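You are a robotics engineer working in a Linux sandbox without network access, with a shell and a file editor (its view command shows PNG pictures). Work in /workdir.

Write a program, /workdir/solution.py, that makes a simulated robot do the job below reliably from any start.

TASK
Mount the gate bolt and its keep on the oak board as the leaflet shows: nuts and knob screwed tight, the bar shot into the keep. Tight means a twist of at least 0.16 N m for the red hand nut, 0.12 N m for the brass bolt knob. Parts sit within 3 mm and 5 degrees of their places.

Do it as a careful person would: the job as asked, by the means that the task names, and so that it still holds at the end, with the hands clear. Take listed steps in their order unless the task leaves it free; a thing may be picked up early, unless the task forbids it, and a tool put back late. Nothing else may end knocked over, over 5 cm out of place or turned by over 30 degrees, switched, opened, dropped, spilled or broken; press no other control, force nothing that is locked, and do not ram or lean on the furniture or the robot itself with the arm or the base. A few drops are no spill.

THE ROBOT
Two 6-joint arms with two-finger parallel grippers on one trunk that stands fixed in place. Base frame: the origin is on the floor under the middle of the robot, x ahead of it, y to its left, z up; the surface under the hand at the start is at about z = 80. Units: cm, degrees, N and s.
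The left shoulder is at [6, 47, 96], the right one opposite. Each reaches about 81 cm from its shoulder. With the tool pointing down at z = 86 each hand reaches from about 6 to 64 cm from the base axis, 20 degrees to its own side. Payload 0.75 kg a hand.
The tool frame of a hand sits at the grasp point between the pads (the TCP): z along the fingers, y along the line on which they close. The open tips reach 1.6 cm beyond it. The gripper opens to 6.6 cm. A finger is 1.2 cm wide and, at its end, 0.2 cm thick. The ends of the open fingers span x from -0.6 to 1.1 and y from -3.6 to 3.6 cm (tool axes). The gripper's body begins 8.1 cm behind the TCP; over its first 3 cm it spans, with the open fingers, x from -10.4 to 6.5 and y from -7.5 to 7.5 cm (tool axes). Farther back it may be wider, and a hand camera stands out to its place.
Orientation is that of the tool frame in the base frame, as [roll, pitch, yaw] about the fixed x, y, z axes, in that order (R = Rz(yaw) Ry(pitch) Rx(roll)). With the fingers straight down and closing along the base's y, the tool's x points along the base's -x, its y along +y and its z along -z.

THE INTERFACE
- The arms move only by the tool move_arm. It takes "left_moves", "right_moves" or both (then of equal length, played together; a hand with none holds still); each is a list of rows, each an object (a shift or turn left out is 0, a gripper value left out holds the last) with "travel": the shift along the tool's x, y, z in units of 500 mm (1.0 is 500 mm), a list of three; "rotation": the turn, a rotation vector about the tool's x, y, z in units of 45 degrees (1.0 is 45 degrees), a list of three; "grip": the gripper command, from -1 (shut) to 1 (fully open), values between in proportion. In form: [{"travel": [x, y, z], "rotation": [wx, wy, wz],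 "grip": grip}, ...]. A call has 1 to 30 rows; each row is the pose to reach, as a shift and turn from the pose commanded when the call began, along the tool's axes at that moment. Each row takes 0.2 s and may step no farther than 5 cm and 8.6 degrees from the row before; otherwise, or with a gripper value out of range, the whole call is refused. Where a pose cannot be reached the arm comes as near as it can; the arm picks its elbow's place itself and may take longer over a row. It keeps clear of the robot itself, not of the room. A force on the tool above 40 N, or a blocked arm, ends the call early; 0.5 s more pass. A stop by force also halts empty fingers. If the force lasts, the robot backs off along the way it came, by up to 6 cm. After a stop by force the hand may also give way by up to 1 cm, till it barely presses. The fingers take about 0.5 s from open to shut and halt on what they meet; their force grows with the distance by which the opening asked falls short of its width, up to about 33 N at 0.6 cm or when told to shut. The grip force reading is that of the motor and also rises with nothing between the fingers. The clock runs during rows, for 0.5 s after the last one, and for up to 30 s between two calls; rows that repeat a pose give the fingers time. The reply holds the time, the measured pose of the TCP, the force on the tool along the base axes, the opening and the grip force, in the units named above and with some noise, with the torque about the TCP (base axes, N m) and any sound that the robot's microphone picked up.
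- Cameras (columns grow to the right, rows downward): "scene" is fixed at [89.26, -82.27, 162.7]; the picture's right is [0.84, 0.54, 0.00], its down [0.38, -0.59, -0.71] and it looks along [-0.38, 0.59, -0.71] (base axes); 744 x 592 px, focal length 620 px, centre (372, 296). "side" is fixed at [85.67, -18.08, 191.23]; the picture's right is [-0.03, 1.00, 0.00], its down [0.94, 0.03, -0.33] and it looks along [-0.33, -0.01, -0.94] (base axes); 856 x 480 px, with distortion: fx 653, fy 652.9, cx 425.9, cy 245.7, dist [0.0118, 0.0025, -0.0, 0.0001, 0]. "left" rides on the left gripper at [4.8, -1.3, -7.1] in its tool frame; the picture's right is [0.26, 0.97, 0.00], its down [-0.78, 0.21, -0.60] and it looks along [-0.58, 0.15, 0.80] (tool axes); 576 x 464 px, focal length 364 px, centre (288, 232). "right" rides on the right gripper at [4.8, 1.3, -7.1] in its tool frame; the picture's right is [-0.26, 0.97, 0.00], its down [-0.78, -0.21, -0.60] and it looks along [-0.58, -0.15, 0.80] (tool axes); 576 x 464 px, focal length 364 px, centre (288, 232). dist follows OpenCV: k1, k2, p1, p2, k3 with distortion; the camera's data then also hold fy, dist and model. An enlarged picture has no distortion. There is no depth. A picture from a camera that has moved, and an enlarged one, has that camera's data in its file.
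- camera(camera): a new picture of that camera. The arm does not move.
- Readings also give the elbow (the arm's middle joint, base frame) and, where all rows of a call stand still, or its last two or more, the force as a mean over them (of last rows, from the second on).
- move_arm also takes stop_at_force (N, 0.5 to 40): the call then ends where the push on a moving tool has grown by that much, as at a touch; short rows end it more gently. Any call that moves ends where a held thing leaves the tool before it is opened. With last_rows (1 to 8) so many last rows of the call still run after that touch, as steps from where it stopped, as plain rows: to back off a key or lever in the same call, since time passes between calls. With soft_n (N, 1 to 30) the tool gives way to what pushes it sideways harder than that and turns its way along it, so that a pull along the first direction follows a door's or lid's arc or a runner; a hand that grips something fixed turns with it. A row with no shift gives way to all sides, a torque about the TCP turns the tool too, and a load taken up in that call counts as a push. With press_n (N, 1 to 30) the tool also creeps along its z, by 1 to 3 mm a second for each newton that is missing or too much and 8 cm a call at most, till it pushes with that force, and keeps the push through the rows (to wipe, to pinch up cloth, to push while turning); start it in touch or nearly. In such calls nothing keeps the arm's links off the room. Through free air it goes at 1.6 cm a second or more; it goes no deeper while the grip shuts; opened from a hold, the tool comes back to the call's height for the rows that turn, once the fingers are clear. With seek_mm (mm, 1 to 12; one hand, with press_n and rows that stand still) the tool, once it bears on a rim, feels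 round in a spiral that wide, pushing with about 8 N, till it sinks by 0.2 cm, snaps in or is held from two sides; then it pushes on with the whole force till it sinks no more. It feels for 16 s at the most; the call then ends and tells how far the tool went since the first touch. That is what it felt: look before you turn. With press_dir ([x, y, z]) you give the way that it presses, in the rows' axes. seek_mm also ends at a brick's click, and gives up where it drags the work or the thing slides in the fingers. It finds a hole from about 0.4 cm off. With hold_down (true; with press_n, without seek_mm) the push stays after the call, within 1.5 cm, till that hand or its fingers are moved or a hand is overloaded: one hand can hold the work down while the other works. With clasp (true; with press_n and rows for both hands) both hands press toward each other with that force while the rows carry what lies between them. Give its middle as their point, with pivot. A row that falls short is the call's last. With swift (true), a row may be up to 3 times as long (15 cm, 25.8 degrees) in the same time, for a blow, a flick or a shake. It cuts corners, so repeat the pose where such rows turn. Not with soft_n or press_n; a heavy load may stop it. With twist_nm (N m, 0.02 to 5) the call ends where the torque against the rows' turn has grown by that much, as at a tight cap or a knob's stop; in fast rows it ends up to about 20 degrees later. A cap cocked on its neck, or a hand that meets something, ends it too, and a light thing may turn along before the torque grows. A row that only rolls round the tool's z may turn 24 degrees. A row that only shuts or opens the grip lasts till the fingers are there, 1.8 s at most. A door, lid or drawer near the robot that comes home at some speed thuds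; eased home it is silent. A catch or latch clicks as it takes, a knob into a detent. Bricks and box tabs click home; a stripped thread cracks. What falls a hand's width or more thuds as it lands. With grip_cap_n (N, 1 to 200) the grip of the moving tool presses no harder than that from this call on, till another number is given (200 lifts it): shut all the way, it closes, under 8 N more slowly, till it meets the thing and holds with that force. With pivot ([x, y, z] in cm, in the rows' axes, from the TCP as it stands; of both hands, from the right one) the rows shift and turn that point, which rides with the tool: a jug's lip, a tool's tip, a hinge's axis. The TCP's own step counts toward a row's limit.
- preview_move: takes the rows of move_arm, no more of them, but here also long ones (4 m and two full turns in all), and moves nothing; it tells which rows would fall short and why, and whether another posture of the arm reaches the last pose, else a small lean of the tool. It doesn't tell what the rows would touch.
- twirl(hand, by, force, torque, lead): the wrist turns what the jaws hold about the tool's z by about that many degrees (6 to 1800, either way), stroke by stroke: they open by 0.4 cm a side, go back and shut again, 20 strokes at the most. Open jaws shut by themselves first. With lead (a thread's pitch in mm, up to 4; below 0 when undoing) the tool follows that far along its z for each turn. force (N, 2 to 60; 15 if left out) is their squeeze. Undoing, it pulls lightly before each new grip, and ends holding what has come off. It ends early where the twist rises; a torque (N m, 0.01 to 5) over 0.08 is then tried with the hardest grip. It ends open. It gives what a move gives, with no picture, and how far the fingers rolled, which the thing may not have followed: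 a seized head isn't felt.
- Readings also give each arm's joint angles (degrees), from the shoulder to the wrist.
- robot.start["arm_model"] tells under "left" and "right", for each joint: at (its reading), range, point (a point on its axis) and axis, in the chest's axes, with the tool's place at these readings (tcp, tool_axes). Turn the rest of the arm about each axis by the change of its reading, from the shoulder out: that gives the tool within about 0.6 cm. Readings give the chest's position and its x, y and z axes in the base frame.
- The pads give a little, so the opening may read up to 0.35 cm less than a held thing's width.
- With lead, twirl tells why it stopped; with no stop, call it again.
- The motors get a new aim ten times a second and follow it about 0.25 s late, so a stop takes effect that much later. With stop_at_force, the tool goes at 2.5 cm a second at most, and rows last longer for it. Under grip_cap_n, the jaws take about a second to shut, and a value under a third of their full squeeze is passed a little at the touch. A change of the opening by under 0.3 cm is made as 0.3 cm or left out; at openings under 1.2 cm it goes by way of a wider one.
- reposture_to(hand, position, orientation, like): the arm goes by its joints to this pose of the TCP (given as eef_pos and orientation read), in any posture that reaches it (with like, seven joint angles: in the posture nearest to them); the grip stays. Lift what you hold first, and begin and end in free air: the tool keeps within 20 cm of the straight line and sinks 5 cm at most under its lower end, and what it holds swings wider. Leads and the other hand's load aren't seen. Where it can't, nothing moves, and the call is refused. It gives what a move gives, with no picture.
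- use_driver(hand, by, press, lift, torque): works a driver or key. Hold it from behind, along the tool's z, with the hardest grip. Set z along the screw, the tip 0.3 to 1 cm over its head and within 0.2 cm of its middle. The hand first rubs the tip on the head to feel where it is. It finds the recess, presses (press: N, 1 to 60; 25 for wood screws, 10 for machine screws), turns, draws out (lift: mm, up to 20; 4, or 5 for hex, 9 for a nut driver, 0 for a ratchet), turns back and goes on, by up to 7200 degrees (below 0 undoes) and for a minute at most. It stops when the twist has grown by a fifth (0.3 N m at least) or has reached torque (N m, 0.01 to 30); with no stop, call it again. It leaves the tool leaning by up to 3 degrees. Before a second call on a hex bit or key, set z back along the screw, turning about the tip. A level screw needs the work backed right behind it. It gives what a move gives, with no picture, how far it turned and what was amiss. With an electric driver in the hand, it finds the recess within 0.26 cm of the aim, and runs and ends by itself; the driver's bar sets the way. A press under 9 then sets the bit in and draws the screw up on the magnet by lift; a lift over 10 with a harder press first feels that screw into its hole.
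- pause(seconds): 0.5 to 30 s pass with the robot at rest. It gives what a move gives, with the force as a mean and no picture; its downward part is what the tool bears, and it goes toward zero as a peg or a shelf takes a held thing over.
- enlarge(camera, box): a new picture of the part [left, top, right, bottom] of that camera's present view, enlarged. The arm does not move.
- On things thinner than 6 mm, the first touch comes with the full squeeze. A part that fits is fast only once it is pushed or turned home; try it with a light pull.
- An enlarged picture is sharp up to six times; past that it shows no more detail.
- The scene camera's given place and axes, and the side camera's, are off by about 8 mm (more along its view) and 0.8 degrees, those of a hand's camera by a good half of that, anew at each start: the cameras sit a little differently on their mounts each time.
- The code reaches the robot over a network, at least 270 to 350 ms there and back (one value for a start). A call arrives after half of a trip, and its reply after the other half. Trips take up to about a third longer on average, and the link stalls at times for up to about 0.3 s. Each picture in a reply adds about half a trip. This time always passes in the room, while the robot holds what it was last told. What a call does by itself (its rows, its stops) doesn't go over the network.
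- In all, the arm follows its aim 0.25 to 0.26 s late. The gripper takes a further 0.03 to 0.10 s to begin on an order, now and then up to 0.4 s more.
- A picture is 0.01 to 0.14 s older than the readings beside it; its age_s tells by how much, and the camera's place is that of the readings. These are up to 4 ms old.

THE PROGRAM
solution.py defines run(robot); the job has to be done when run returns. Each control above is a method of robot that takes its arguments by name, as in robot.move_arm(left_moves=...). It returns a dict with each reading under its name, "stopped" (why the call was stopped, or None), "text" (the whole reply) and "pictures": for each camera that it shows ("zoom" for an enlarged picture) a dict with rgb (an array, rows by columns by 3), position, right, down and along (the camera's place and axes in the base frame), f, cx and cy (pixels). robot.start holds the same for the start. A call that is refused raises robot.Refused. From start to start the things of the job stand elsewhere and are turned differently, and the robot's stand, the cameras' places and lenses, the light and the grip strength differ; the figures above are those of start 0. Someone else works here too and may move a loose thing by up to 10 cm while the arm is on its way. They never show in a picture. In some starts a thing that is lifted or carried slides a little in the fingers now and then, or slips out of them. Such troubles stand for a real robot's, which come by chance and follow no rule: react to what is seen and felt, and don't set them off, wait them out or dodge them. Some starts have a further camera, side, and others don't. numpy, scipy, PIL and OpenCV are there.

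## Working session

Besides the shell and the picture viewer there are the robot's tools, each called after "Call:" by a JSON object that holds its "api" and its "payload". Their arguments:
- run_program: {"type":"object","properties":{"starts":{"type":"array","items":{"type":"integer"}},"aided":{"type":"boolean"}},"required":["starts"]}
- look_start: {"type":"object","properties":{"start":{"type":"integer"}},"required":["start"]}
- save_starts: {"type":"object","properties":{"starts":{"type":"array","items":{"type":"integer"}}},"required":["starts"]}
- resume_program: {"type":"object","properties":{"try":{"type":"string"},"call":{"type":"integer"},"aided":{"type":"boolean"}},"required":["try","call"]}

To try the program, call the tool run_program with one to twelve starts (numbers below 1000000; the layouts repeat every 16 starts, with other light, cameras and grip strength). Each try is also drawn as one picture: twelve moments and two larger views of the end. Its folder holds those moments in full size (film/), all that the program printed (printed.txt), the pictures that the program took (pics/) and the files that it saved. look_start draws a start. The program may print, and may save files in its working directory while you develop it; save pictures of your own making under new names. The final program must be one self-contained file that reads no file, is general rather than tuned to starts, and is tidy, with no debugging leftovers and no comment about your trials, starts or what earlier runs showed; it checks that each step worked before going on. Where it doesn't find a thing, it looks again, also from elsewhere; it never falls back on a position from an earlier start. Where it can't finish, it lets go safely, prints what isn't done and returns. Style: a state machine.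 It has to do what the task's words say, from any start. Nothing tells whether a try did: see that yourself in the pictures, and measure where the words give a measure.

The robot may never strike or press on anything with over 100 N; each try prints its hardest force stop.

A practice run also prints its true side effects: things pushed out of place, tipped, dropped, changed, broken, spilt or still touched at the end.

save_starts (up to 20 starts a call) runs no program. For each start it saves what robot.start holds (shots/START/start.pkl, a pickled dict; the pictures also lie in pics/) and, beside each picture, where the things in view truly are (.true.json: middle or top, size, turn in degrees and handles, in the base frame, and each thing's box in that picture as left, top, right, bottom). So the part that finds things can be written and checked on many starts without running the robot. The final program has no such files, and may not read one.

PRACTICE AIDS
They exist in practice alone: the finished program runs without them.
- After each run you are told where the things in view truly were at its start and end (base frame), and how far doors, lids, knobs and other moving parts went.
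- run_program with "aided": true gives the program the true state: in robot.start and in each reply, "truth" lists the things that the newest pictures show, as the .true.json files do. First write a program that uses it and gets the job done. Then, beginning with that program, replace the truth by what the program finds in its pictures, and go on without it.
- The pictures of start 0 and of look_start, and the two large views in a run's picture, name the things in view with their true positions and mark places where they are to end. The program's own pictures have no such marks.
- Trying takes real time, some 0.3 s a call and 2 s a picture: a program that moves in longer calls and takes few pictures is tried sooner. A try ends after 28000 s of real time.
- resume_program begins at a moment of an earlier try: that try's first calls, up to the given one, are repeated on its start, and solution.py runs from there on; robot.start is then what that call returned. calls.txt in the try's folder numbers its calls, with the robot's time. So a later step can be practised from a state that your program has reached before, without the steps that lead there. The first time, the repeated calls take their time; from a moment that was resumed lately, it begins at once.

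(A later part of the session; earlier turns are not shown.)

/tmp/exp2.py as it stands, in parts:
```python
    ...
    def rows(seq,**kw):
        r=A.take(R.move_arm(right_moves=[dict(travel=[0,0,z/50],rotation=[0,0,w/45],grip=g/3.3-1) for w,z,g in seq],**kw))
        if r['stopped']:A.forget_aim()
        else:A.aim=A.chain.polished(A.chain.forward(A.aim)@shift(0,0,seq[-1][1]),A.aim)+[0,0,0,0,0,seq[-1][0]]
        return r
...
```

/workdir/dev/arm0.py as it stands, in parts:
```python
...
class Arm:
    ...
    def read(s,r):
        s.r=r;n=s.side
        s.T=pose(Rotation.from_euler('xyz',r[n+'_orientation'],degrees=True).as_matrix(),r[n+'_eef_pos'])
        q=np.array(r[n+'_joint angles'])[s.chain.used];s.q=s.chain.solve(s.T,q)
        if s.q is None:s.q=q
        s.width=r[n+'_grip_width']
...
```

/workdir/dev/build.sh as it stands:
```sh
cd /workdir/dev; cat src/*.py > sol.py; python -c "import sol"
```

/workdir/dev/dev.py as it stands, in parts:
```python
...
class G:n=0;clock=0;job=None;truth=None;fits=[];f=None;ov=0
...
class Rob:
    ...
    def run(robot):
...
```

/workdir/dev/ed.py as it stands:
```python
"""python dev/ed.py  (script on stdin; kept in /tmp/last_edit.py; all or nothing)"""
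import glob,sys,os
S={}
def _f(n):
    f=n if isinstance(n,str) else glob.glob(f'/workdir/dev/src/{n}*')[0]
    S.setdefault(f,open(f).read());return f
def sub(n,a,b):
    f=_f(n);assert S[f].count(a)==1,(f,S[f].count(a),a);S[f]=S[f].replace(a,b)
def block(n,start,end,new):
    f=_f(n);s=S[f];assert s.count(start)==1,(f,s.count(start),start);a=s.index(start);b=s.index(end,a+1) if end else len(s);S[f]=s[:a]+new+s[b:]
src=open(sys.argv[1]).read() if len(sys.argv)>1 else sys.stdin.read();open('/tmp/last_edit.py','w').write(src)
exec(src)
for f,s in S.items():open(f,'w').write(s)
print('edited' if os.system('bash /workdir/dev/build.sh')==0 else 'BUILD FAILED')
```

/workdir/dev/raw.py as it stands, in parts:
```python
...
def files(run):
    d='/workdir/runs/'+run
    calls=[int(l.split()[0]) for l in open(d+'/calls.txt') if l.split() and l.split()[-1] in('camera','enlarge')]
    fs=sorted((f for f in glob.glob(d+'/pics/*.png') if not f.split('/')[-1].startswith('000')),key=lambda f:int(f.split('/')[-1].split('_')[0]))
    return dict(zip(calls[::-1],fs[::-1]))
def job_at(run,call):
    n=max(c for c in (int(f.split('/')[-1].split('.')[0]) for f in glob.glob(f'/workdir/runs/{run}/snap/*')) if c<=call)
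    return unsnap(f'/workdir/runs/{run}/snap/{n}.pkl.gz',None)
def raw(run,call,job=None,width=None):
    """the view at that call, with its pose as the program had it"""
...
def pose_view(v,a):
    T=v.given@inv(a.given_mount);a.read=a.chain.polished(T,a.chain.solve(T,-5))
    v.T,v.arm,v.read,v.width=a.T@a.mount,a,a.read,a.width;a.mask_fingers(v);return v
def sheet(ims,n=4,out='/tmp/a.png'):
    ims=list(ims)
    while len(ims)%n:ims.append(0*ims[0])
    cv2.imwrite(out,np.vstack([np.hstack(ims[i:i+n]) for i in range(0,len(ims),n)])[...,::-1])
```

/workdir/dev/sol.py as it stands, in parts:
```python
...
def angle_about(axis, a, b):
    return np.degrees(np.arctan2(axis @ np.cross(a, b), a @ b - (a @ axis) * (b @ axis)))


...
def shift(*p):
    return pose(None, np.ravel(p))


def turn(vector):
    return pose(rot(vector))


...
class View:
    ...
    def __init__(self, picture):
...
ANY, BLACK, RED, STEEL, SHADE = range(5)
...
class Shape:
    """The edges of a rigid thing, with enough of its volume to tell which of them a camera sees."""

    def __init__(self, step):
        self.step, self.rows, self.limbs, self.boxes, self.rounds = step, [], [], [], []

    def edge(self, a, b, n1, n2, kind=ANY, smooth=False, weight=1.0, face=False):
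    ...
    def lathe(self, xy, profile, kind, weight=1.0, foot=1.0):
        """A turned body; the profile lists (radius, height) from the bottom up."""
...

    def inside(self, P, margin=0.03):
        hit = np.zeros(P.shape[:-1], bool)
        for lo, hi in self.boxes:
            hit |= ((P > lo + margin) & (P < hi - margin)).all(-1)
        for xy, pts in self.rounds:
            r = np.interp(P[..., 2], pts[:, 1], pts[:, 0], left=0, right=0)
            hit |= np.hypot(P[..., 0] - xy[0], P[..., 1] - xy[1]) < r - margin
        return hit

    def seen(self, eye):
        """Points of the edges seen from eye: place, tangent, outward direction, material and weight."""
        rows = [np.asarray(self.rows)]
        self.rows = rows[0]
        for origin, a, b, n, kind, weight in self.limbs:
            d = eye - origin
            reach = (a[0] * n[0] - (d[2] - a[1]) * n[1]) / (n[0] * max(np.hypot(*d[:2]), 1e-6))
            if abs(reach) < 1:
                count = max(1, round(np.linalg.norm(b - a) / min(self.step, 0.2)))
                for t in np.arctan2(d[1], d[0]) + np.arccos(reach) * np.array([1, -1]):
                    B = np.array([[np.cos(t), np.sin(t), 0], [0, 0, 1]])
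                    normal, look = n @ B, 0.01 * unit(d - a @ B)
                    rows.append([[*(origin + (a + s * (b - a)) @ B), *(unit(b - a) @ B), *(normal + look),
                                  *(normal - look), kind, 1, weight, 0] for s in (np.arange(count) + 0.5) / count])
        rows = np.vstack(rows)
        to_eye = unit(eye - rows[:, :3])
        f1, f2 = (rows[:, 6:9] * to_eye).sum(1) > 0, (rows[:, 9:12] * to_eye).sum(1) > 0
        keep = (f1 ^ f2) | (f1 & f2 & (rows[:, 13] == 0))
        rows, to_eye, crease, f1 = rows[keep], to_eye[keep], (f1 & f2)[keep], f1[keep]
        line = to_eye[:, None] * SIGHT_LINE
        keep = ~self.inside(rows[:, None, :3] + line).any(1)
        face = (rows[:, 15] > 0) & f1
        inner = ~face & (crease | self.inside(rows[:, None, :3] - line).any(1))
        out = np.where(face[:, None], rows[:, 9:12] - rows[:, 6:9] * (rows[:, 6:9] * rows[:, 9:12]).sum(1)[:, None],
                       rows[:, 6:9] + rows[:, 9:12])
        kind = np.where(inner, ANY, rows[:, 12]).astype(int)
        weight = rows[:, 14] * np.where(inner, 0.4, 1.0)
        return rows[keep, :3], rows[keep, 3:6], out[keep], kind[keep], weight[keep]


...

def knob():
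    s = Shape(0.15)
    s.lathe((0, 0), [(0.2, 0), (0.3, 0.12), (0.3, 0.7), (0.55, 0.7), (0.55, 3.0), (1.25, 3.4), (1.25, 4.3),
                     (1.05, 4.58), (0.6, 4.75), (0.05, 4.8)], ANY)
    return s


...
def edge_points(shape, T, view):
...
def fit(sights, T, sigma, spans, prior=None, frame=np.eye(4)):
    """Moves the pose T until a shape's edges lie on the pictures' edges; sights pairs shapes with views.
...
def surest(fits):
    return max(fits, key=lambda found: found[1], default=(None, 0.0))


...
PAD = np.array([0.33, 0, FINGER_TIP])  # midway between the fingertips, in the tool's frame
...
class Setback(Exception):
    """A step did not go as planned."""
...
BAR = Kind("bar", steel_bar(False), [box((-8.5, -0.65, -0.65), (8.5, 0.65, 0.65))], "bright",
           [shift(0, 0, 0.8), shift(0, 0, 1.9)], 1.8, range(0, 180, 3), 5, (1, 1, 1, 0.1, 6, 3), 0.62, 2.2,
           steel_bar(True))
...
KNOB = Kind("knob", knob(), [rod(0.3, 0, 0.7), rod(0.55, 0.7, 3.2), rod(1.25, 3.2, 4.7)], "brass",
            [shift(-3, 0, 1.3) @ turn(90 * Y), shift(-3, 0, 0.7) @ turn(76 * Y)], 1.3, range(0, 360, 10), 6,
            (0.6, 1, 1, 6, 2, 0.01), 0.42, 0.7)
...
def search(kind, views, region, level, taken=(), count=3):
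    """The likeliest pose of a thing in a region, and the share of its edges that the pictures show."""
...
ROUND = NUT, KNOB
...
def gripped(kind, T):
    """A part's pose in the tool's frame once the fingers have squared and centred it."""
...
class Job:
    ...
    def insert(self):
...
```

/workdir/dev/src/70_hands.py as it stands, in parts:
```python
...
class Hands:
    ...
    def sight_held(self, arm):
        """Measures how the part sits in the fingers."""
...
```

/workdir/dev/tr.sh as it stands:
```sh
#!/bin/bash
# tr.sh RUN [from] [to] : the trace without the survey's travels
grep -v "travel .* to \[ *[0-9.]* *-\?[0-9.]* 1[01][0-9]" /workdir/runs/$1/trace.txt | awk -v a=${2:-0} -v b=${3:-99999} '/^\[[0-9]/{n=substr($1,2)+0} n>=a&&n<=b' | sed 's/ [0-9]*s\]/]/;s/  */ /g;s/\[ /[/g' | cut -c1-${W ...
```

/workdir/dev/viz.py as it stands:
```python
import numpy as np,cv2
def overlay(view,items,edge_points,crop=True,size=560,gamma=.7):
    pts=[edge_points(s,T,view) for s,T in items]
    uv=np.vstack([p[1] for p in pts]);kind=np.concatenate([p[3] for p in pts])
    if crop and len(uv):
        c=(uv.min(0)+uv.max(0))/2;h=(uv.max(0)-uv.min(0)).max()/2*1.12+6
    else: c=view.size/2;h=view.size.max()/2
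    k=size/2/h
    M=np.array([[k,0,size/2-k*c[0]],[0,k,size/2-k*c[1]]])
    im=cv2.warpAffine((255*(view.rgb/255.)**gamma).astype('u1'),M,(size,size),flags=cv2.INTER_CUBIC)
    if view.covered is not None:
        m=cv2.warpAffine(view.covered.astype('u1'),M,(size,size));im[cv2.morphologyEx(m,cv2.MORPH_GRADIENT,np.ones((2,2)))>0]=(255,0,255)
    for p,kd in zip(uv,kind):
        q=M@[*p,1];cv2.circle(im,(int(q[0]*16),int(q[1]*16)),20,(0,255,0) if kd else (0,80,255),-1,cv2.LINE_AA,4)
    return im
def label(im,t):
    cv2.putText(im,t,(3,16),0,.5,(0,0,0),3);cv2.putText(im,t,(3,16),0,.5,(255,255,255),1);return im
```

```bash
cd /workdir; python dev/ed.py <<'E'
sub(20,'''        """A turned body; the profile lists (radius, height) from the bottom up."""
        pts = np.array(profile, float)
''','''        """A turned body; the profile lists (radius, height) from the bottom up, and may have a weight for each."""
        pts, weights = np.array(profile, float), np.broadcast_to(weight, len(profile))
''')
sub(20,"kind, weight * (1 if i else foot),","kind, weights[i] * (1 if i else foot),")
sub(20,'''        for a, b, n in zip(pts, pts[1:], normals[1:]):''','''        for a, b, n, weight in zip(pts, pts[1:], normals[1:], weights[1:]):''')
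sub(20,'''    s.lathe((0, 0), [(0.2, 0), (0.3, 0.12), (0.3, 0.7), (0.55, 0.7), (0.55, 3.0), (1.25, 3.4), (1.25, 4.3),
                     (1.05, 4.58), (0.6, 4.75), (0.05, 4.8)], ANY)
''','''    s.lathe((0, 0), [(0.2, 0), (0.3, 0.12), (0.3, 0.7), (0.55, 0.7), (0.55, 2.93), (1.24, 3.48), (1.22, 4.36),
                     (0.9, 4.61), (0.5, 4.74), (0.05, 4.8)], ANY, [2.5] * 5 + [1] * 5)
''')
block(70,'''        sigma, last = (0.4, 0.08, 0.3, 4 if''','''        if share < 0.7 * held.kind.sure:
            raise Setback(f"the {held.kind.name} is not seen in the {arm.side}''','''        sigma, last = (0.4, 0.08, 0.3, 4 if arm.grip.width > 5 else 1.5, 6, 1.5), held.T
        if held.kind is BAR:  # its shiny faces show too little of their depth and their roll
            sigma, last = (0.3, 0.015, 0.03, 0.05, 0.7, 0.3), gripped(BAR, held.T)
        if held.kind in ROUND:
            sigma, last = (0.4, 0.08, 0.3, 0.6, 6, 0.6), gripped(held.kind, held.T)

        def from_slip(x=0, z=0, tilt=0):
            T, share = fit([(shape, view)], shift(PAD + [x, 0, z]) @ turn(tilt * Y) @ shift(-PAD) @ last, sigma,
                           CLOSE_SPANS, frame=frame)
            return T, share - 0.02 * bool(tilt) - 0.06 * bool(x or z)

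        T, share = surest(from_slip(tilt=tilt) for tilt in ((0, -7, 7, -14, 14) if held.kind is KNOB else (0,)))
        if share < max(0.6, held.kind.sure):
            T, share = surest([(T, share)] + [from_slip(*slip) for slip in
                                              itertools.product((-0.6, 0, 0.6), (0, 0.5), (-28, -14, 0, 14, 28))])
''')
E
sed -n '/def sight_held/,/return view/p' dev/src/70_hands.py
cat > dev/heldtest.py <<'E'
import sys;sys.path.insert(0,'/workdir/dev')
from raw import *
import dev,re
sol.fit=dev.FIT
def test(run,kind,ims,only=None):
    last=None
    for l in open(f'/workdir/runs/{run}/trace.txt'):
        m=re.match(r'\[(\d+) \d+s\] ===== (\w+) (\w+)',l)
        if m:st,part=m[2],m[3]
        m=re.match(r'\[(\d+) \d+s\] sight_held share ([\d.]+).* w([\d.]+) nominal',l)
        if m and part==kind and st=='SEAT':
            c=int(m[1]);job=job_at(run,c);a=job.arm
            if last is not None and last[0]==job_at(run,c).hands.arms[0].read[0]:a.held.T=last[1]
            key=job.hands.arms[0].read[0]
            v=raw(run,c,job);a.width=float(m[3]);pose_view(v,a);a.look=lambda *x,**k:v
            G.fits=None;fits=[]
            F=sol.fit
            def f(*x,**k):r=F(*x,**k);fits.append(r[1]);return r
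            sol.fit=f
            try:job.hands.sight_held(a)
            except Setback as e:print(e)
            sol.fit=F;T=a.held.T;last=key,T
            print(run[-2:],c,m[2],round(max(fits),2),len(fits),T[:3,3],round(angle_about(Y,Z,-T[:3,2]),1),round(angle_about(X,Z,-T[:3,2]),1))
            if only is None or c in only:ims.append(label(overlay(v,[(a.held.kind.detailed,T)],edge_points,size=390),f'{run[-2:]} {c}'))
if __name__=='__main__':
    G.f=open('/dev/null','w');dev.show=lambda *a:''
    ims=[]
    for s in sys.argv[2:]:test(s,sys.argv[1],ims)
    sheet(ims[:12])
E
python dev/heldtest.py knob 037_start50 037_start51 037_start54 037_start49 037_start58
```

```text
edited
    def sight_held(self, arm):
        """Measures how the part sits in the fingers."""
        held = arm.held
        if abs(arm.width - arm.grip.width + 0.12) > 0.33:
            raise Setback(f"the {arm.side} hand has no proper hold on the {held.kind.name}")
        view = arm.look(apply(arm.T, held.corners))
        view.T, frame = arm.mount, inv(held.T) @ shift(PAD)
        shape = held.kind.detailed if arm.grip.use == MOUNT else held.kind.shape
        sigma, last = (0.4, 0.08, 0.3, 4 if arm.grip.width > 5 else 1.5, 6, 1.5), held.T
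        if held.kind is BAR:  # its shiny faces show too little of their depth and their roll
            sigma, last = (0.3, 0.015, 0.03, 0.05, 0.7, 0.3), gripped(BAR, held.T)
        if held.kind in ROUND:
            sigma, last = (0.4, 0.08, 0.3, 0.6, 6, 0.6), gripped(held.kind, held.T)

        def from_slip(x=0, z=0, tilt=0):
            T, share = fit([(shape, view)], shift(PAD + [x, 0, z]) @ turn(tilt * Y) @ shift(-PAD) @ last, sigma,
                           CLOSE_SPANS, frame=frame)
            return T, share - 0.02 * bool(tilt) - 0.06 * bool(x or z)

        T, share = surest(from_slip(tilt=tilt) for tilt in ((0, -7, 7, -14, 14) if held.kind is KNOB else (0,)))
        if share < max(0.6, held.kind.sure):
            T, share = surest([(T, share)] + [from_slip(*slip) for slip in
                                              itertools.product((-0.6, 0, 0.6), (0, 0.5), (-28, -14, 0, 14, 28))])
        if share < 0.7 * held.kind.sure:
            raise Setback(f"the {held.kind.name} is not seen in the {arm.side} hand")
        held.T = T
        return view
50 853 0.76 0.88 5 [-1.04  0.09  4.49] -25.5 0.4
50 862 0.64 0.87 5 [-1.27  0.1   4.39] -28.8 0.3
50 873 0.65 0.89 5 [-1.25  0.1   4.4 ] -28.6 0.3
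50 882 0.69 0.89 5 [-1.27  0.11  4.35] -29.0 0.4
50 884 0.72 0.88 5 [-1.08  0.1   4.45] -26.1 0.6
51 1169 0.66 0.78 5 [-0.78  0.03  4.81] -20.0 0.5
51 1178 0.65 0.78 5 [-0.94  0.09  4.64] -22.7 -0.1
51 1191 0.67 0.82 5 [-1.08  0.03  4.65] -24.0 0.1
51 1200 0.59 0.71 5 [-0.77  0.04  4.67] -20.2 0.2
54 770 0.74 0.83 5 [0.34 0.03 4.81] -1.5 -0.2
54 779 0.62 0.82 5 [-0.97  0.04  4.46] -22.6 0.5
54 790 0.74 0.85 5 [-1.03  0.07  4.4 ] -23.8 0.1
54 798 0.67 0.85 5 [-1.37  0.07  4.29] -28.6 0.1
54 800 0.65 0.8 5 [-1.4   0.07  4.27] -28.9 0.0
49 975 0.70 0.83 5 [0.26 0.03 5.02] -1.6 -0.2
49 982 0.67 0.77 5 [-0.2 -0.   5. ] -8.0 0.3
49 984 0.66 0.77 5 [-0.45 -0.    4.89] -11.6 0.3
58 890 0.75 0.85 5 [-0.71  0.03  4.69] -20.5 0.3
58 898 0.74 0.85 5 [0.35 0.07 5.19] -2.4 -0.8
58 900 0.74 0.82 5 [0.21 0.08 5.17] -4.2 -0.9
```

View /tmp/a.png

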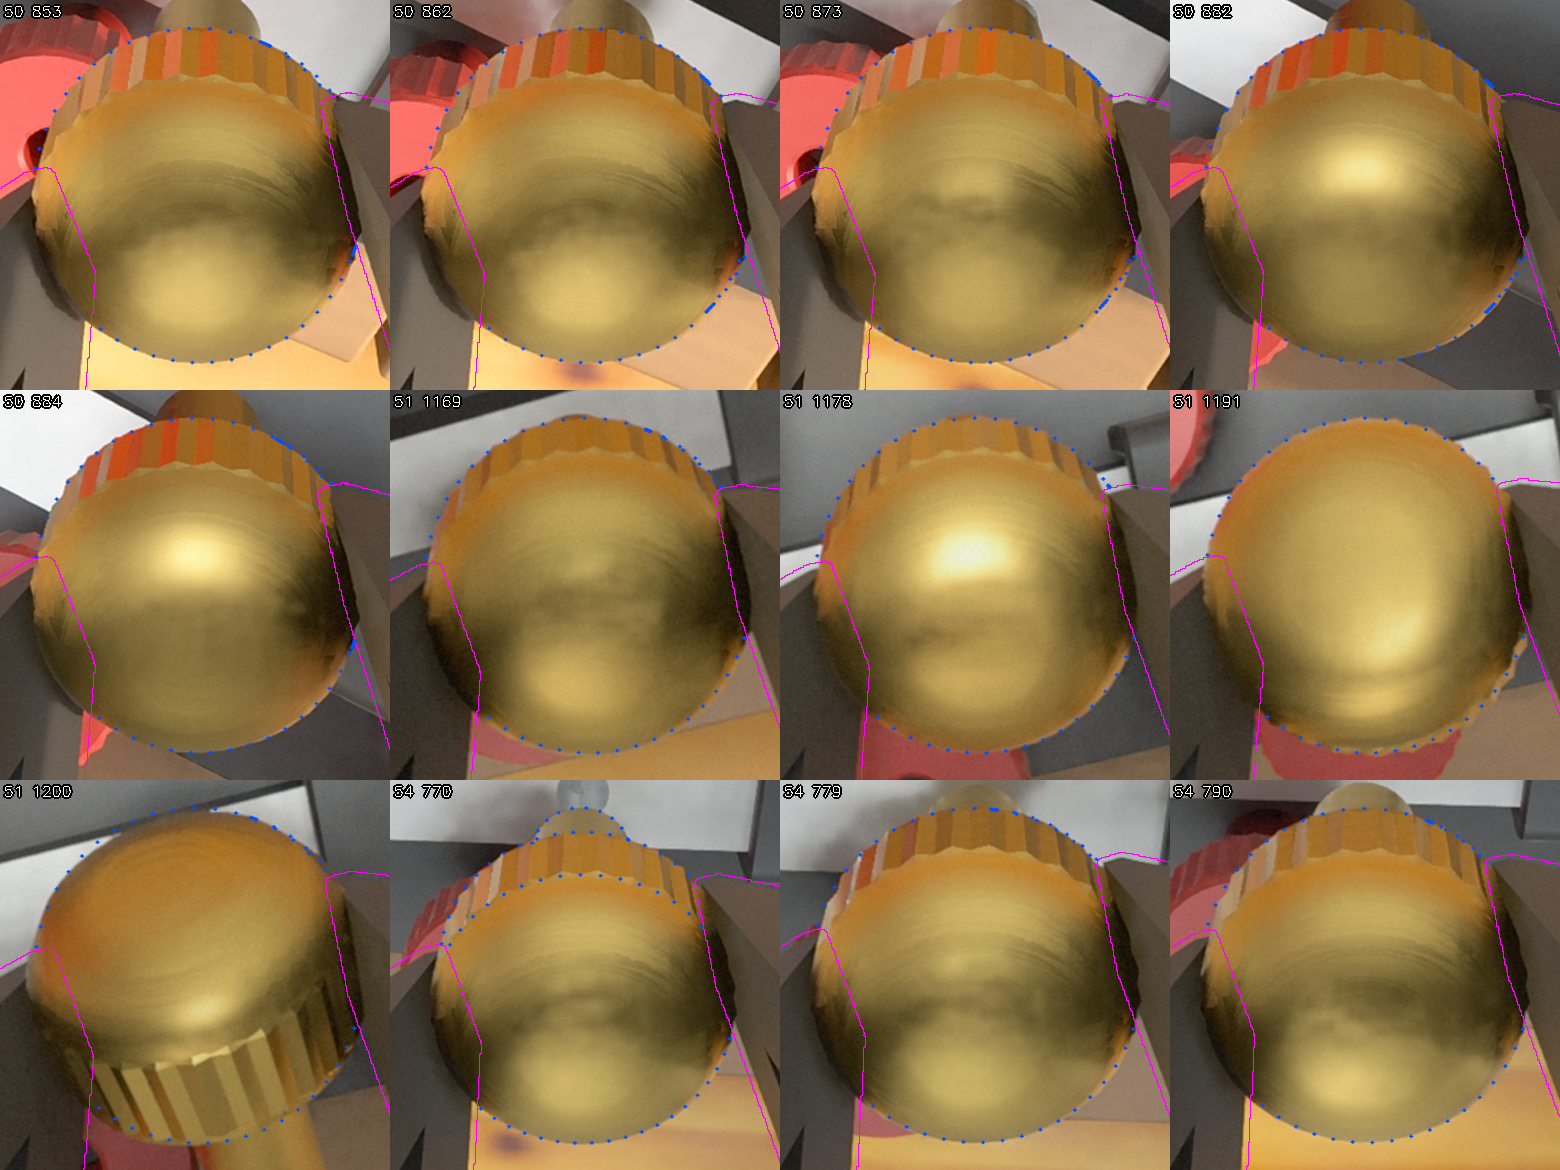

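```bash
cd /workdir; python dev/ed.py <<'E'
block(70,'''        def from_slip(x=0, z=0, tilt=0):''','''        if share < 0.7 * held.kind.sure:
            raise Setback(f"the {held.kind.name} is not seen in the {arm.side}''','''        def from_slip(x=0, z=0, tilt=0):
            T, share = fit([(shape, view)], shift(PAD + [x, 0, z]) @ turn(tilt * Y) @ shift(-PAD) @ last, sigma,
                           CLOSE_SPANS, frame=frame)
            if held.kind in ROUND:  # seen end on, its bare outline would fit too easily
                share = 0.5 + (share - 0.5) * min(1, edge_points(shape, T, view)[4].sum() / 90)
            return T, share - 0.01 * bool(tilt) - 0.06 * bool(x or z)

        T, share = surest(from_slip(tilt=tilt) for tilt in ((0, -5, 5, -11, 11) if held.kind is KNOB else (0,)))
        if share < max(0.6, held.kind.sure):
            T, share = surest([(T, share)] + [from_slip(*slip) for slip in
                                              itertools.product((-0.6, 0, 0.6), (0, 0.5), (-28, -14, 0, 14, 28))])
''')
sub('dev/heldtest.py',"print(run[-2:],c,m[2],","print(run[-2:],c,m[2],round(edge_points(a.held.kind.detailed,T,v)[4].sum()),")
E
python dev/heldtest.py knob 037_start50 037_start51 037_start54 037_start49 037_start58
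```

```text
edited
50 853 0.76 79 0.88 5 [0.6  0.04 4.96] 0.6 -0.1
50 862 0.64 63 0.83 5 [0.09 0.   5.  ] -6.8 0.3
50 873 0.65 77 0.87 5 [0.53 0.05 4.98] -0.5 -0.3
50 882 0.69 76 0.87 5 [0.54 0.05 4.96] -0.4 -0.1
50 884 0.72 76 0.88 5 [0.53 0.05 4.94] -0.5 -0.0
51 1169 0.66 61 0.76 5 [ 0.35 -0.06  5.14] -2.0 0.8
51 1178 0.65 62 0.75 5 [0.33 0.02 5.07] -2.5 -0.1
51 1191 0.67 60 0.79 5 [0.26 0.   5.06] -3.1 -0.5
51 1200 0.59 40 0.72 35 [-0.68  0.02  4.7 ] -18.9 0.4
54 770 0.74 67 0.84 5 [0.34 0.03 4.81] -1.5 -0.2
54 779 0.62 58 0.81 5 [0.02 0.   4.87] -5.8 0.1
54 790 0.74 67 0.84 5 [0.34 0.03 4.83] -1.7 -0.1
54 798 0.67 59 0.73 5 [ 0.05 -0.04  4.87] -5.5 0.7
54 800 0.65 56 0.73 5 [-0.    0.    4.84] -6.4 0.2
49 975 0.70 62 0.83 5 [0.26 0.03 5.02] -1.6 -0.2
49 982 0.67 58 0.77 5 [ 0.03 -0.    5.03] -4.6 0.2
49 984 0.66 45 0.78 5 [-0.44 -0.    4.9 ] -11.5 0.3
58 890 0.75 68 0.84 5 [0.48 0.07 5.07] -0.8 -0.9
58 898 0.74 64 0.85 5 [0.35 0.07 5.19] -2.4 -0.9
58 900 0.74 60 0.83 5 [0.2  0.06 5.17] -4.4 -0.7
```

View /tmp/a.png

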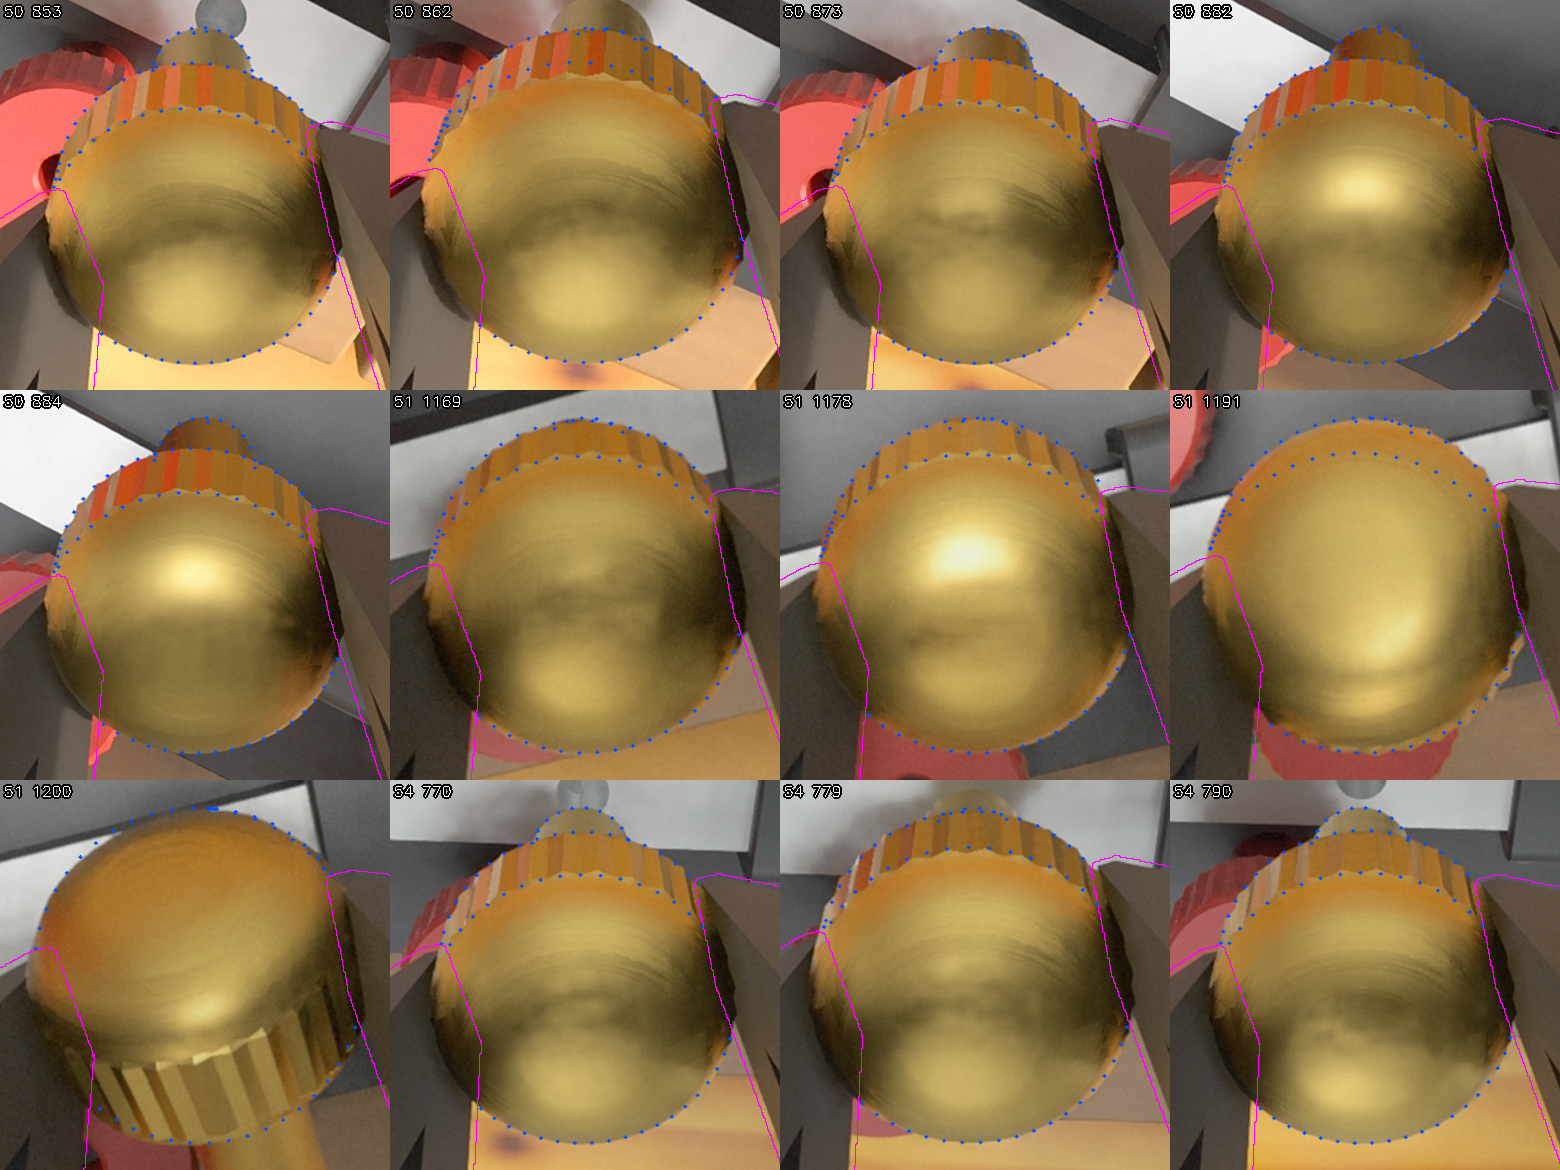

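```bash
cd /workdir; python dev/ed.py <<'E'
sub(20,'''    def inside(self, P, margin=0.03):
        hit = np.zeros(P.shape[:-1], bool)
''','''    def inside(self, P, margin=np.array([0.03])):
        hit = np.zeros(P.shape[:-1], bool)
''')
sub(20,'''pts[:, 0], left=0, right=0)
            hit |= np.hypot(P[..., 0] - xy[0], P[..., 1] - xy[1]) < r - margin
''','''pts[:, 0], left=-1, right=-1)
            hit |= np.hypot(P[..., 0] - xy[0], P[..., 1] - xy[1]) < r - margin[..., 0]
''')
sub(20,'''        keep = ~self.inside(rows[:, None, :3] + line).any(1)
''','''        keep = ~self.inside(rows[:, None, :3] + line, self.margin).any(1)
''')
sub(20,'''    def __init__(self, step):
        self.step, self.rows, self.limbs, self.boxes, self.rounds = step, [], [], [], []
''','''    def __init__(self, step, graze=0.0):
        """An edge counts as hidden if the sight of it passes within this share of its length by the body."""
        self.step, self.rows, self.limbs, self.boxes, self.rounds = step, [], [], [], []
        self.margin = 0.03 - graze * SIGHT_LINE
''')
sub(20,'''def knob():
    s = Shape(0.15)''','''def knob():
    s = Shape(0.15, graze=0.05)''')
sub(20,"[2.5] * 5 + [1] * 5)","[2.5] * 5 + [1, 2, 1, 1, 1])")
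E
python dev/heldtest.py knob 037_start50 037_start51 037_start54 037_start49 037_start58
```

```text
edited
50 853 0.76 95 0.9 5 [0.59 0.04 4.95] 0.3 -0.1
50 862 0.64 92 0.87 5 [0.5  0.06 4.98] -0.9 -0.5
50 873 0.65 90 0.89 5 [0.52 0.06 4.97] -0.7 -0.3
50 882 0.69 88 0.9 5 [0.53 0.06 4.94] -0.6 -0.1
50 884 0.72 69 0.9 5 [-1.2   0.11  4.37] -28.0 0.5
51 1169 0.66 70 0.81 5 [-1.19  0.07  4.66] -25.9 -0.1
51 1178 0.65 72 0.78 5 [-1.09  0.1   4.57] -24.9 -0.2
51 1191 0.67 72 0.82 5 [-1.14  0.03  4.62] -24.9 0.2
51 1200 0.59 71 0.73 5 [-1.39  0.04  4.32] -29.9 0.1
54 770 0.74 83 0.84 5 [0.34 0.03 4.81] -1.7 -0.2
54 779 0.62 68 0.82 5 [-1.2   0.07  4.38] -26.0 0.1
54 790 0.74 68 0.85 5 [-1.27  0.07  4.3 ] -27.3 0.1
54 798 0.67 68 0.85 5 [-1.47  0.07  4.23] -30.2 0.0
54 800 0.65 68 0.79 5 [-1.42  0.08  4.26] -29.1 -0.0
49 975 0.70 68 0.78 5 [-0.92  0.05  4.65] -20.9 0.2
49 982 0.67 62 0.79 35 [-1.73  0.07  4.26] -32.9 -0.3
49 984 0.66 68 0.77 5 [-1.69  0.06  4.28] -31.6 -0.1
58 890 0.75 83 0.86 5 [0.48 0.06 5.07] -0.9 -0.7
58 898 0.74 70 0.85 5 [0.27 0.03 5.2 ] -3.5 -0.2
58 900 0.74 72 0.82 5 [0.13 0.03 5.17] -5.4 -0.1
```

```bash
cd /workdir; python dev/ed.py <<'E'
sub(20,'''    def __init__(self, step, graze=0.0):
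        """An edge counts as hidden if the sight of it passes within this share of its length by the body."""
        self.step, self.rows, self.limbs, self.boxes, self.rounds = step, [], [], [], []
        self.margin = 0.03 - graze * SIGHT_LINE
''','''    def __init__(self, step, inner=0.4, graze=0.0):
        """inner is the weight of edges within the outline. An edge counts as hidden if the line of sight to it
        clears the body by less than the share graze of the distance."""
        self.step, self.rows, self.limbs, self.boxes, self.rounds = step, [], [], [], []
        self.inner, self.margin = inner, 0.03 - graze * SIGHT_LINE
''')
sub(20,"np.where(inner, 0.4, 1.0)","np.where(inner, self.inner, 1.0)")
sub(20,"Shape(0.15, graze=0.05)","Shape(0.15, inner=1.0, graze=0.05)")
sub(20,"[2.5] * 5 + [1, 2, 1, 1, 1])","[2.5] * 5 + [1] * 5)")
E
python dev/heldtest.py knob 037_start50 037_start51 037_start54 037_start49 037_start58
```

```text
edited
50 853 0.76 78 0.9 5 [0.59 0.04 4.96] 0.3 -0.1
50 862 0.64 76 0.87 5 [0.5  0.06 4.97] -0.9 -0.4
50 873 0.65 73 0.89 5 [0.52 0.05 4.97] -0.7 -0.3
50 882 0.69 73 0.89 5 [0.53 0.06 4.95] -0.6 -0.1
50 884 0.72 38 0.89 5 [-1.11  0.13  4.42] -26.6 0.2
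51 1169 0.66 36 0.81 5 [-0.92  0.05  4.77] -21.9 0.2
51 1178 0.65 36 0.78 5 [-1.03  0.09  4.6 ] -24.0 -0.1
51 1191 0.67 48 0.82 5 [-1.57  0.04  4.38] -31.7 -0.1
51 1200 0.59 44 0.72 5 [-1.38  0.05  4.3 ] -29.8 0.1
54 770 0.74 69 0.83 5 [0.34 0.03 4.81] -1.6 -0.2
54 779 0.62 59 0.83 5 [ 0.15 -0.    4.86] -4.1 0.2
54 790 0.74 69 0.82 5 [0.33 0.03 4.82] -1.8 -0.0
54 798 0.67 54 0.83 5 [ 0.06 -0.02  4.89] -5.3 0.4
54 800 0.65 54 0.77 5 [-0.01 -0.    4.84] -6.5 0.3
49 975 0.70 55 0.79 5 [ 0.17 -0.    5.03] -3.0 0.2
49 982 0.67 54 0.78 5 [-0.18 -0.02  5.  ] -7.9 0.5
49 984 0.66 54 0.77 5 [-0.45 -0.01  4.89] -11.6 0.4
58 890 0.75 70 0.86 5 [0.48 0.06 5.07] -0.8 -0.7
58 898 0.74 63 0.85 5 [0.35 0.04 5.18] -2.5 -0.5
58 900 0.74 56 0.83 5 [0.12 0.03 5.17] -5.5 -0.2
```

```bash
cd /workdir; W=150 dev/tr.sh 037_start56 400 470 | grep -v "sight_move" | sed 's/share //' | cut -c1-150 | head -48; python - <<'E'
import sys;sys.path.insert(0,'/workdir/dev')
from raw import *
j=job_at('037_start56',400);v=raw('037_start56',414,j) if 414 in files('037_start56') else None
print([c for c in files('037_start56') if 400<c<430])
for c in [c for c in files('037_start56') if 400<c<420][:2]:
    v=raw('037_start56',c,j);print(c,v.given[:3,3])
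E
```

```text
[400] sight_held 0.81 d[-0.09 -0.05 0.08] [0.55 -1.55 0. ] w2.28 nominal [0.39 -0.01 3.7 ]
[400] ===== SEAT nut 3 cpu 67
[402] travel right to [44.75 -33.11 90.74] lean 4 miss [-0.04 0.04 -0.17] q [21. 14. 102. -2. 61. -164.]
[404] sight_oak 0.67 d[-0.01 -0.3 -0.18] [-1.05 0.34 0.18] [49.81 -26.24 83.57] z[-0.02 0.01 1. ] yaw-91.8
[404] sight_marks 0.68 [-0. -0.] -0.00 | 0.79 [-0. -0.] 0.25
[406] sight_held 0.81 d[-0.02 0. 0.02] [-0.2 0.32 -0.01] w2.28 nominal [0.41 -0. 3.68]
[408] sight_marks 0.65 [0.03 0.04] 0.06 | 0.00 [0. -0.] 0.00
[409] settle 0.017 miss [-0.01 -0.01 -0.06 0.04 -0.03 0.02]
[411] sight_held 0.80 d[0.04 0.02 -0.01] [0.43 -0.71 -0. ] w2.28 nominal [0.37 -0. 3.69]
[413] sight_held 0.81 d[0.05 0.07 0.06] [1.7 -1.53 -0. ] w2.28 nominal [0.3 0.05 3.63]
[413] lower False part-goal [0.26 -0.03 1.04 -1.15 1.15 0.04] entry 0.9
[415] wind False 232 twist 0.075 q5 60
[417] sight_marks 0.57 [-0.03 -0.04] -0.08 | 0.83 [0. -0.01] 0.91
[420] is_fast False
[423] travel right to [44.49 -33.21 90.47] lean 5 miss [-0.05 -0.01 -0.11] q [20. 13. 104. -1. 58. -166.]
[425] sight_oak 0.69 d[0.08 0.15 0.15] [0.6 0.73 -0.99] [49.83 -26.28 83.72] z[-0.03 -0.01 1. ] yaw-91.6
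[425] sight_marks 0.69 [0. 0.] -0.01 | 0.70 [-0.05 -0.01] 0.75
[427] sight_held 0.82 d[-0.05 -0.04 0.04] [-0.82 1.09 -0.01] w2.23 nominal [0.36 0.03 3.59]
[429] sight_marks 0.67 [0.08 0.06] -0.33 | 0.00 [0. -0.] 0.00
[431] settle 0.045 miss [-0.02 -0.04 -0.03 0.05 0.18 0.15]
[433] sight_held 0.84 d[0.14 0.07 0.05] [1.7 -3.51 0.04] w2.23 nominal [0.21 0.05 3.53]
[435] sight_held 0.85 d[0.09 0.01 0.03] [0.2 -2.28 0.03] w2.23 nominal [0.12 0.02 3.49]
[435] lower False part-goal [0.2 -0.16 1.04 0.42 1.37 0.02] entry 0.9
[437] wind False 232 twist 0.081 q5 57
[439] sight_marks 0.57 [-0.08 -0.07] -0.01 | 0.90 [0. -0.] 0.21
[442] is_fast False
[445] travel right to [44.37 -33.23 90.29] lean 11 miss [-0.08 0.18 -0.03] q [21. 10. 109. -3. 50. -163.]
[447] sight_oak 0.69 d[0.04 0.04 0.03] [-0.05 0.02 -0.47] [49.76 -26.23 83.61] z[-0. -0. 1.] yaw-91.3
[447] sight_marks 0.66 [0. 0.] 0.02 | 0.67 [-0.01 -0. ] 0.39
[449] sight_held 0.84 d[0.01 0.01 0.05] [0.35 -0.5 0. ] w2.23 nominal [0.12 0.03 3.44]
[451] sight_marks 0.66 [0.04 0.09] 0.05 | 0.00 [0. -0.] 0.00
[453] settle 0.039 miss [-0. -0.04 -0.04 -0.04 -0.11 0.1 ]
[455] sight_held 0.84 d[0.02 0.01 0.01] [0.15 -0.47 0. ] w2.23 nominal [0.1 0.03 3.43]
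[457] sight_held 0.84 d[0.03 0.01 0.01] [0.12 -0.8 0.01] w2.23 nominal [0.07 0.03 3.41]
[457] lower False part-goal [0.22 -0.07 1.06 0.07 0.02 0.34] entry 0.9
[459] wind False 232 twist 0.035 q5 55
[461] sight_marks 0.63 [-0.05 -0.08] -1.00 | 0.00 [0. -0.] 0.00
[464] is_fast False
[467] travel right to [44.41 -33.16 90.22] lean 11 miss [-0.19 0.04 -0.08] q [21. 10. 110. -4. 50. -162.]
[469] sight_oak 0.70 d[-0.01 -0.03 0.12] [1.35 0.51 0.36] [49.8 -26.22 83.72] z[-0.03 -0.01 1. ] yaw-91.5
[469] sight_marks 0.69 [0. -0.] 0.00 | 0.69 [-0.06 -0.01] 0.46
[429, 428, 427, 425, 424, 420, 419, 417, 416, 413, 411, 408, 407, 406, 404, 403]
419 [ 46.62 -28.93  96.77]
417 [ 46.54 -28.76  95.78]
```

```bash
cd /workdir; python - <<'E'
import re,glob,numpy as np
np.set_printoptions(precision=2,suppress=True,linewidth=200)
for f in sorted(glob.glob('runs/037*/trace.txt')):
    d=f[:-9];L={int(l.split()[0]):np.array(l.split(),float) for l in open(d+'lead.txt')}
    M={int(l.split()[0]):l for l in open(d+'moves.txt')}
    st=None;n=0
    for l in open(f):
        m=re.search(r'===== (\w+) (.*) cpu',l)
        if m:st=m[1],m[2]
        c=int(l.split()[0][1:]) if l[0]=='[' else 0
        if st[0]=='SEAT' and st[1][:2] in('nu','kn'):
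            if ' settle ' in l:c0=c;n=0
            if 'sight_held' in l:n+=1
            if ' lower ' in l:
                p=lambda c:np.array(eval(M[c].split(' p')[1].split(' F')[0]))
                r=L[c0+1];mv=p(c0+1)-p(c0);sh=np.array([6,47*r[1],0]);u=p(c0)-sh;u[2]=0;u/=np.linalg.norm(u)
                print(d[-3:-1],st[1],c,l.split('lower ')[1][0],'spiral' if n>1 else '      ',f'radial {mv@u:.2f} side {np.cross(u,mv)[2]:.2f} dz {mv[2]:.2f}','want',r[16:22],'miss',r[22:28],'head0',L[c0][10:16].astype(int))
E
```

```text
Traceback (most recent call last):
  File "<stdin>", line 4, in <module>
ValueError: invalid literal for int() with base 10: '1.0000'
```

```bash
cd /workdir; cat > dev/pecks.py <<'E'
import re,glob,sys,numpy as np
np.set_printoptions(precision=2,suppress=True,linewidth=200)
for f in sorted(glob.glob(f'/workdir/runs/{sys.argv[1]}*/trace.txt')):
    d=f[:-9];L={int(float(l.split()[0])):np.array(l.split(),float) for l in open(d+'lead.txt')}
    M={int(l.split()[0]):l for l in open(d+'moves.txt')}
    st=None;n=0
    for l in open(f):
        m=re.search(r'===== (\w+) (.*) cpu',l)
        if m:st=m[1],m[2]
        c=int(l.split()[0][1:]) if l[0]=='[' else 0
        if st[0]=='SEAT' and st[1][:2] in('nu','kn'):
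            if ' settle ' in l:c0=c;n=0
            if 'sight_held' in l:n+=1
            if ' lower ' in l:
                p=lambda c:np.array(eval(M[c].split(' p')[1].split(' F')[0]))
                r=L[c0+1];mv=p(c0+1)-p(c0);sh=np.array([6,47*r[1],0]);u=p(c0)-sh;u[2]=0;u/=np.linalg.norm(u)
                print(d[-3:-1],st[1][-1],l.split('lower ')[1][0],'S' if n>1 else ' ',f'rad {mv@u:5.2f} side {np.cross(u,mv)[2]:5.2f} dz {mv[2]:.2f}','want',r[17:19],'miss',r[[23,24,26]],'h0',L[c0][[11,12,14]].astype(int))
E
python dev/pecks.py 037
```

```text
49 1 T   rad  0.09 side -0.01 dz -0.25 want [0.5  0.46] miss [ 0.16  0.42 -0.77] h0 [1 1 1]
49 2 F   rad  0.26 side -0.09 dz -0.54 want [1.37 0.28] miss [0.54 0.15 0.15] h0 [-1  1 -1]
49 2 T S rad  0.27 side -0.04 dz -0.10 want [0.64 0.64] miss [0.55 0.33 0.02] h0 [ 1 -1  1]
49 3 T   rad  0.17 side  0.06 dz -0.48 want [0.87 0.67] miss [ 0.18  0.37 -0.31] h0 [ 1  1 -1]
49 b F S rad  0.19 side -0.08 dz -0.18 want [0.51 0.59] miss [ 0.3   0.44 -0.38] h0 [ 1  1 -1]
50 1 T   rad  0.06 side -0.16 dz -0.28 want [-0.27  1.57] miss [ 0.22  0.09 -0.18] h0 [ 1  1 -1]
50 2 T S rad  0.02 side -0.01 dz -0.42 want [0.49 0.76] miss [ 0.21  0.43 -0.52] h0 [ 1  1 -1]
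50 3 F S rad  0.10 side -0.05 dz -0.21 want [0.45 0.52] miss [ 0.32  0.3  -0.05] h0 [ 1 -1  1]
50 3 T S rad  0.11 side  0.00 dz -0.18 want [0.33 0.69] miss [ 0.19  0.52 -0.66] h0 [ 1  1 -1]
50 b T   rad -0.02 side -0.08 dz -0.53 want [0.57 0.59] miss [ 0.33 -0.01 -0.15] h0 [-1  1 -1]
50 b T S rad  0.10 side -0.03 dz -0.54 want [0.74 0.51] miss [ 0.24  0.22 -0.22] h0 [-1  1 -1]
51 1 F S rad  0.14 side  0.05 dz -0.10 want [0.54 0.33] miss [ 0.48  0.18 -0.23] h0 [ 1  1 -1]
51 1 T S rad  0.05 side -0.01 dz -0.48 want [0.93 0.53] miss [ 0.55  0.1  -0.15] h0 [-1  1 -1]
51 2 T S rad  0.06 side -0.01 dz -0.27 want [0.56 0.57] miss [ 0.42  0.17 -0.22] h0 [ 1  1 -1]
51 3 T S rad  0.07 side -0.01 dz -0.25 want [0.8  0.49] miss [ 0.55  0.27 -0.41] h0 [ 1 -1  1]
51 b T   rad  0.04 side -0.30 dz -1.00 want [ 0.89 -0.06] miss [-0.28 -0.24  0.1 ] h0 [-1  1 -1]
51 b T   rad -1.21 side -0.35 dz -2.64 want [0.71 2.07] miss [-1.34 -0.37 -1.08] h0 [1 1 1]
54 1 T   rad -0.01 side -0.02 dz -0.58 want [-0.09  1.61] miss [ 0.04  0.27 -0.38] h0 [ 1 -1  1]
54 2 T   rad  0.05 side  0.02 dz -0.64 want [0.44 0.71] miss [-0.01  0.2  -0.23] h0 [1 1 1]
54 3 T S rad  0.19 side -0.06 dz -0.25 want [0.33 0.84] miss [0.31 0.35 0.04] h0 [ 1 -1  1]
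54 b F   rad  0.07 side  0.01 dz -0.20 want [0.25 0.67] miss [ 0.18  0.4  -0.33] h0 [ 1  1 -1]
54 b F S rad  0.10 side -0.05 dz -0.38 want [0.34 0.93] miss [0.41 0.06 0.18] h0 [-1  1 -1]
56 1 T S rad  0.24 side -0.08 dz -0.22 want [0.45 0.65] miss [ 0.25  0.55 -0.25] h0 [ 1  1 -1]
56 2 T S rad  0.26 side -0.06 dz -0.28 want [0.39 0.93] miss [ 0.23  0.61 -0.26] h0 [ 1 -1  1]
56 3 F S rad  0.18 side  0.02 dz -0.23 want [0.62 0.68] miss [ 0.49  0.38 -0.29] h0 [ 1 -1  1]
56 3 F S rad  0.28 side -0.06 dz -0.23 want [0.72 0.48] miss [ 0.4   0.45 -0.07] h0 [ 1 -1  1]
56 3 F S rad  0.18 side -0.04 dz -0.18 want [0.65 0.7 ] miss [ 0.45  0.54 -0.58] h0 [1 1 1]
56 3 F S rad  0.20 side -0.04 dz -0.12 want [0.74 0.67] miss [ 0.64  0.4  -0.48] h0 [ 1  1 -1]
56 3 F S rad  0.12 side  0.00 dz -0.06 want [0.69 0.58] miss [ 0.72  0.2  -0.14] h0 [1 1 1]
56 3 F S rad  0.05 side  0.07 dz -0.30 want [0.92 0.21] miss [ 0.52  0.06 -0.11] h0 [ 1  1 -1]
57 1 T   rad  0.20 side  0.10 dz -0.32 want [0.26 0.7 ] miss [-0.05  0.56 -0.39] h0 [ 1  1 -1]
57 2 T   rad  0.04 side  0.00 dz -0.56 want [0.42 0.84] miss [ 0.01  0.29 -0.37] h0 [1 1 1]
57 3 T   rad  0.06 side -0.05 dz -0.52 want [0.53 0.79] miss [-0.05  0.43 -0.57] h0 [ 1 -1  1]
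58 1 T   rad  0.14 side -0.07 dz -0.43 want [0.35 0.78] miss [ 0.2   0.15 -0.04] h0 [ 1  1 -1]
58 2 T   rad  0.16 side  0.07 dz -0.27 want [0.44 0.45] miss [ 0.06  0.44 -0.5 ] h0 [ 1  1 -1]
58 3 T   rad -0.06 side -0.01 dz -0.32 want [0.69 0.19] miss [ 0.43 -0.17  0.08] h0 [ 1  1 -1]
58 b F S rad  0.09 side -0.05 dz -0.21 want [0.77 0.24] miss [ 0.61  0.06 -0.12] h0 [-1  1 -1]
```

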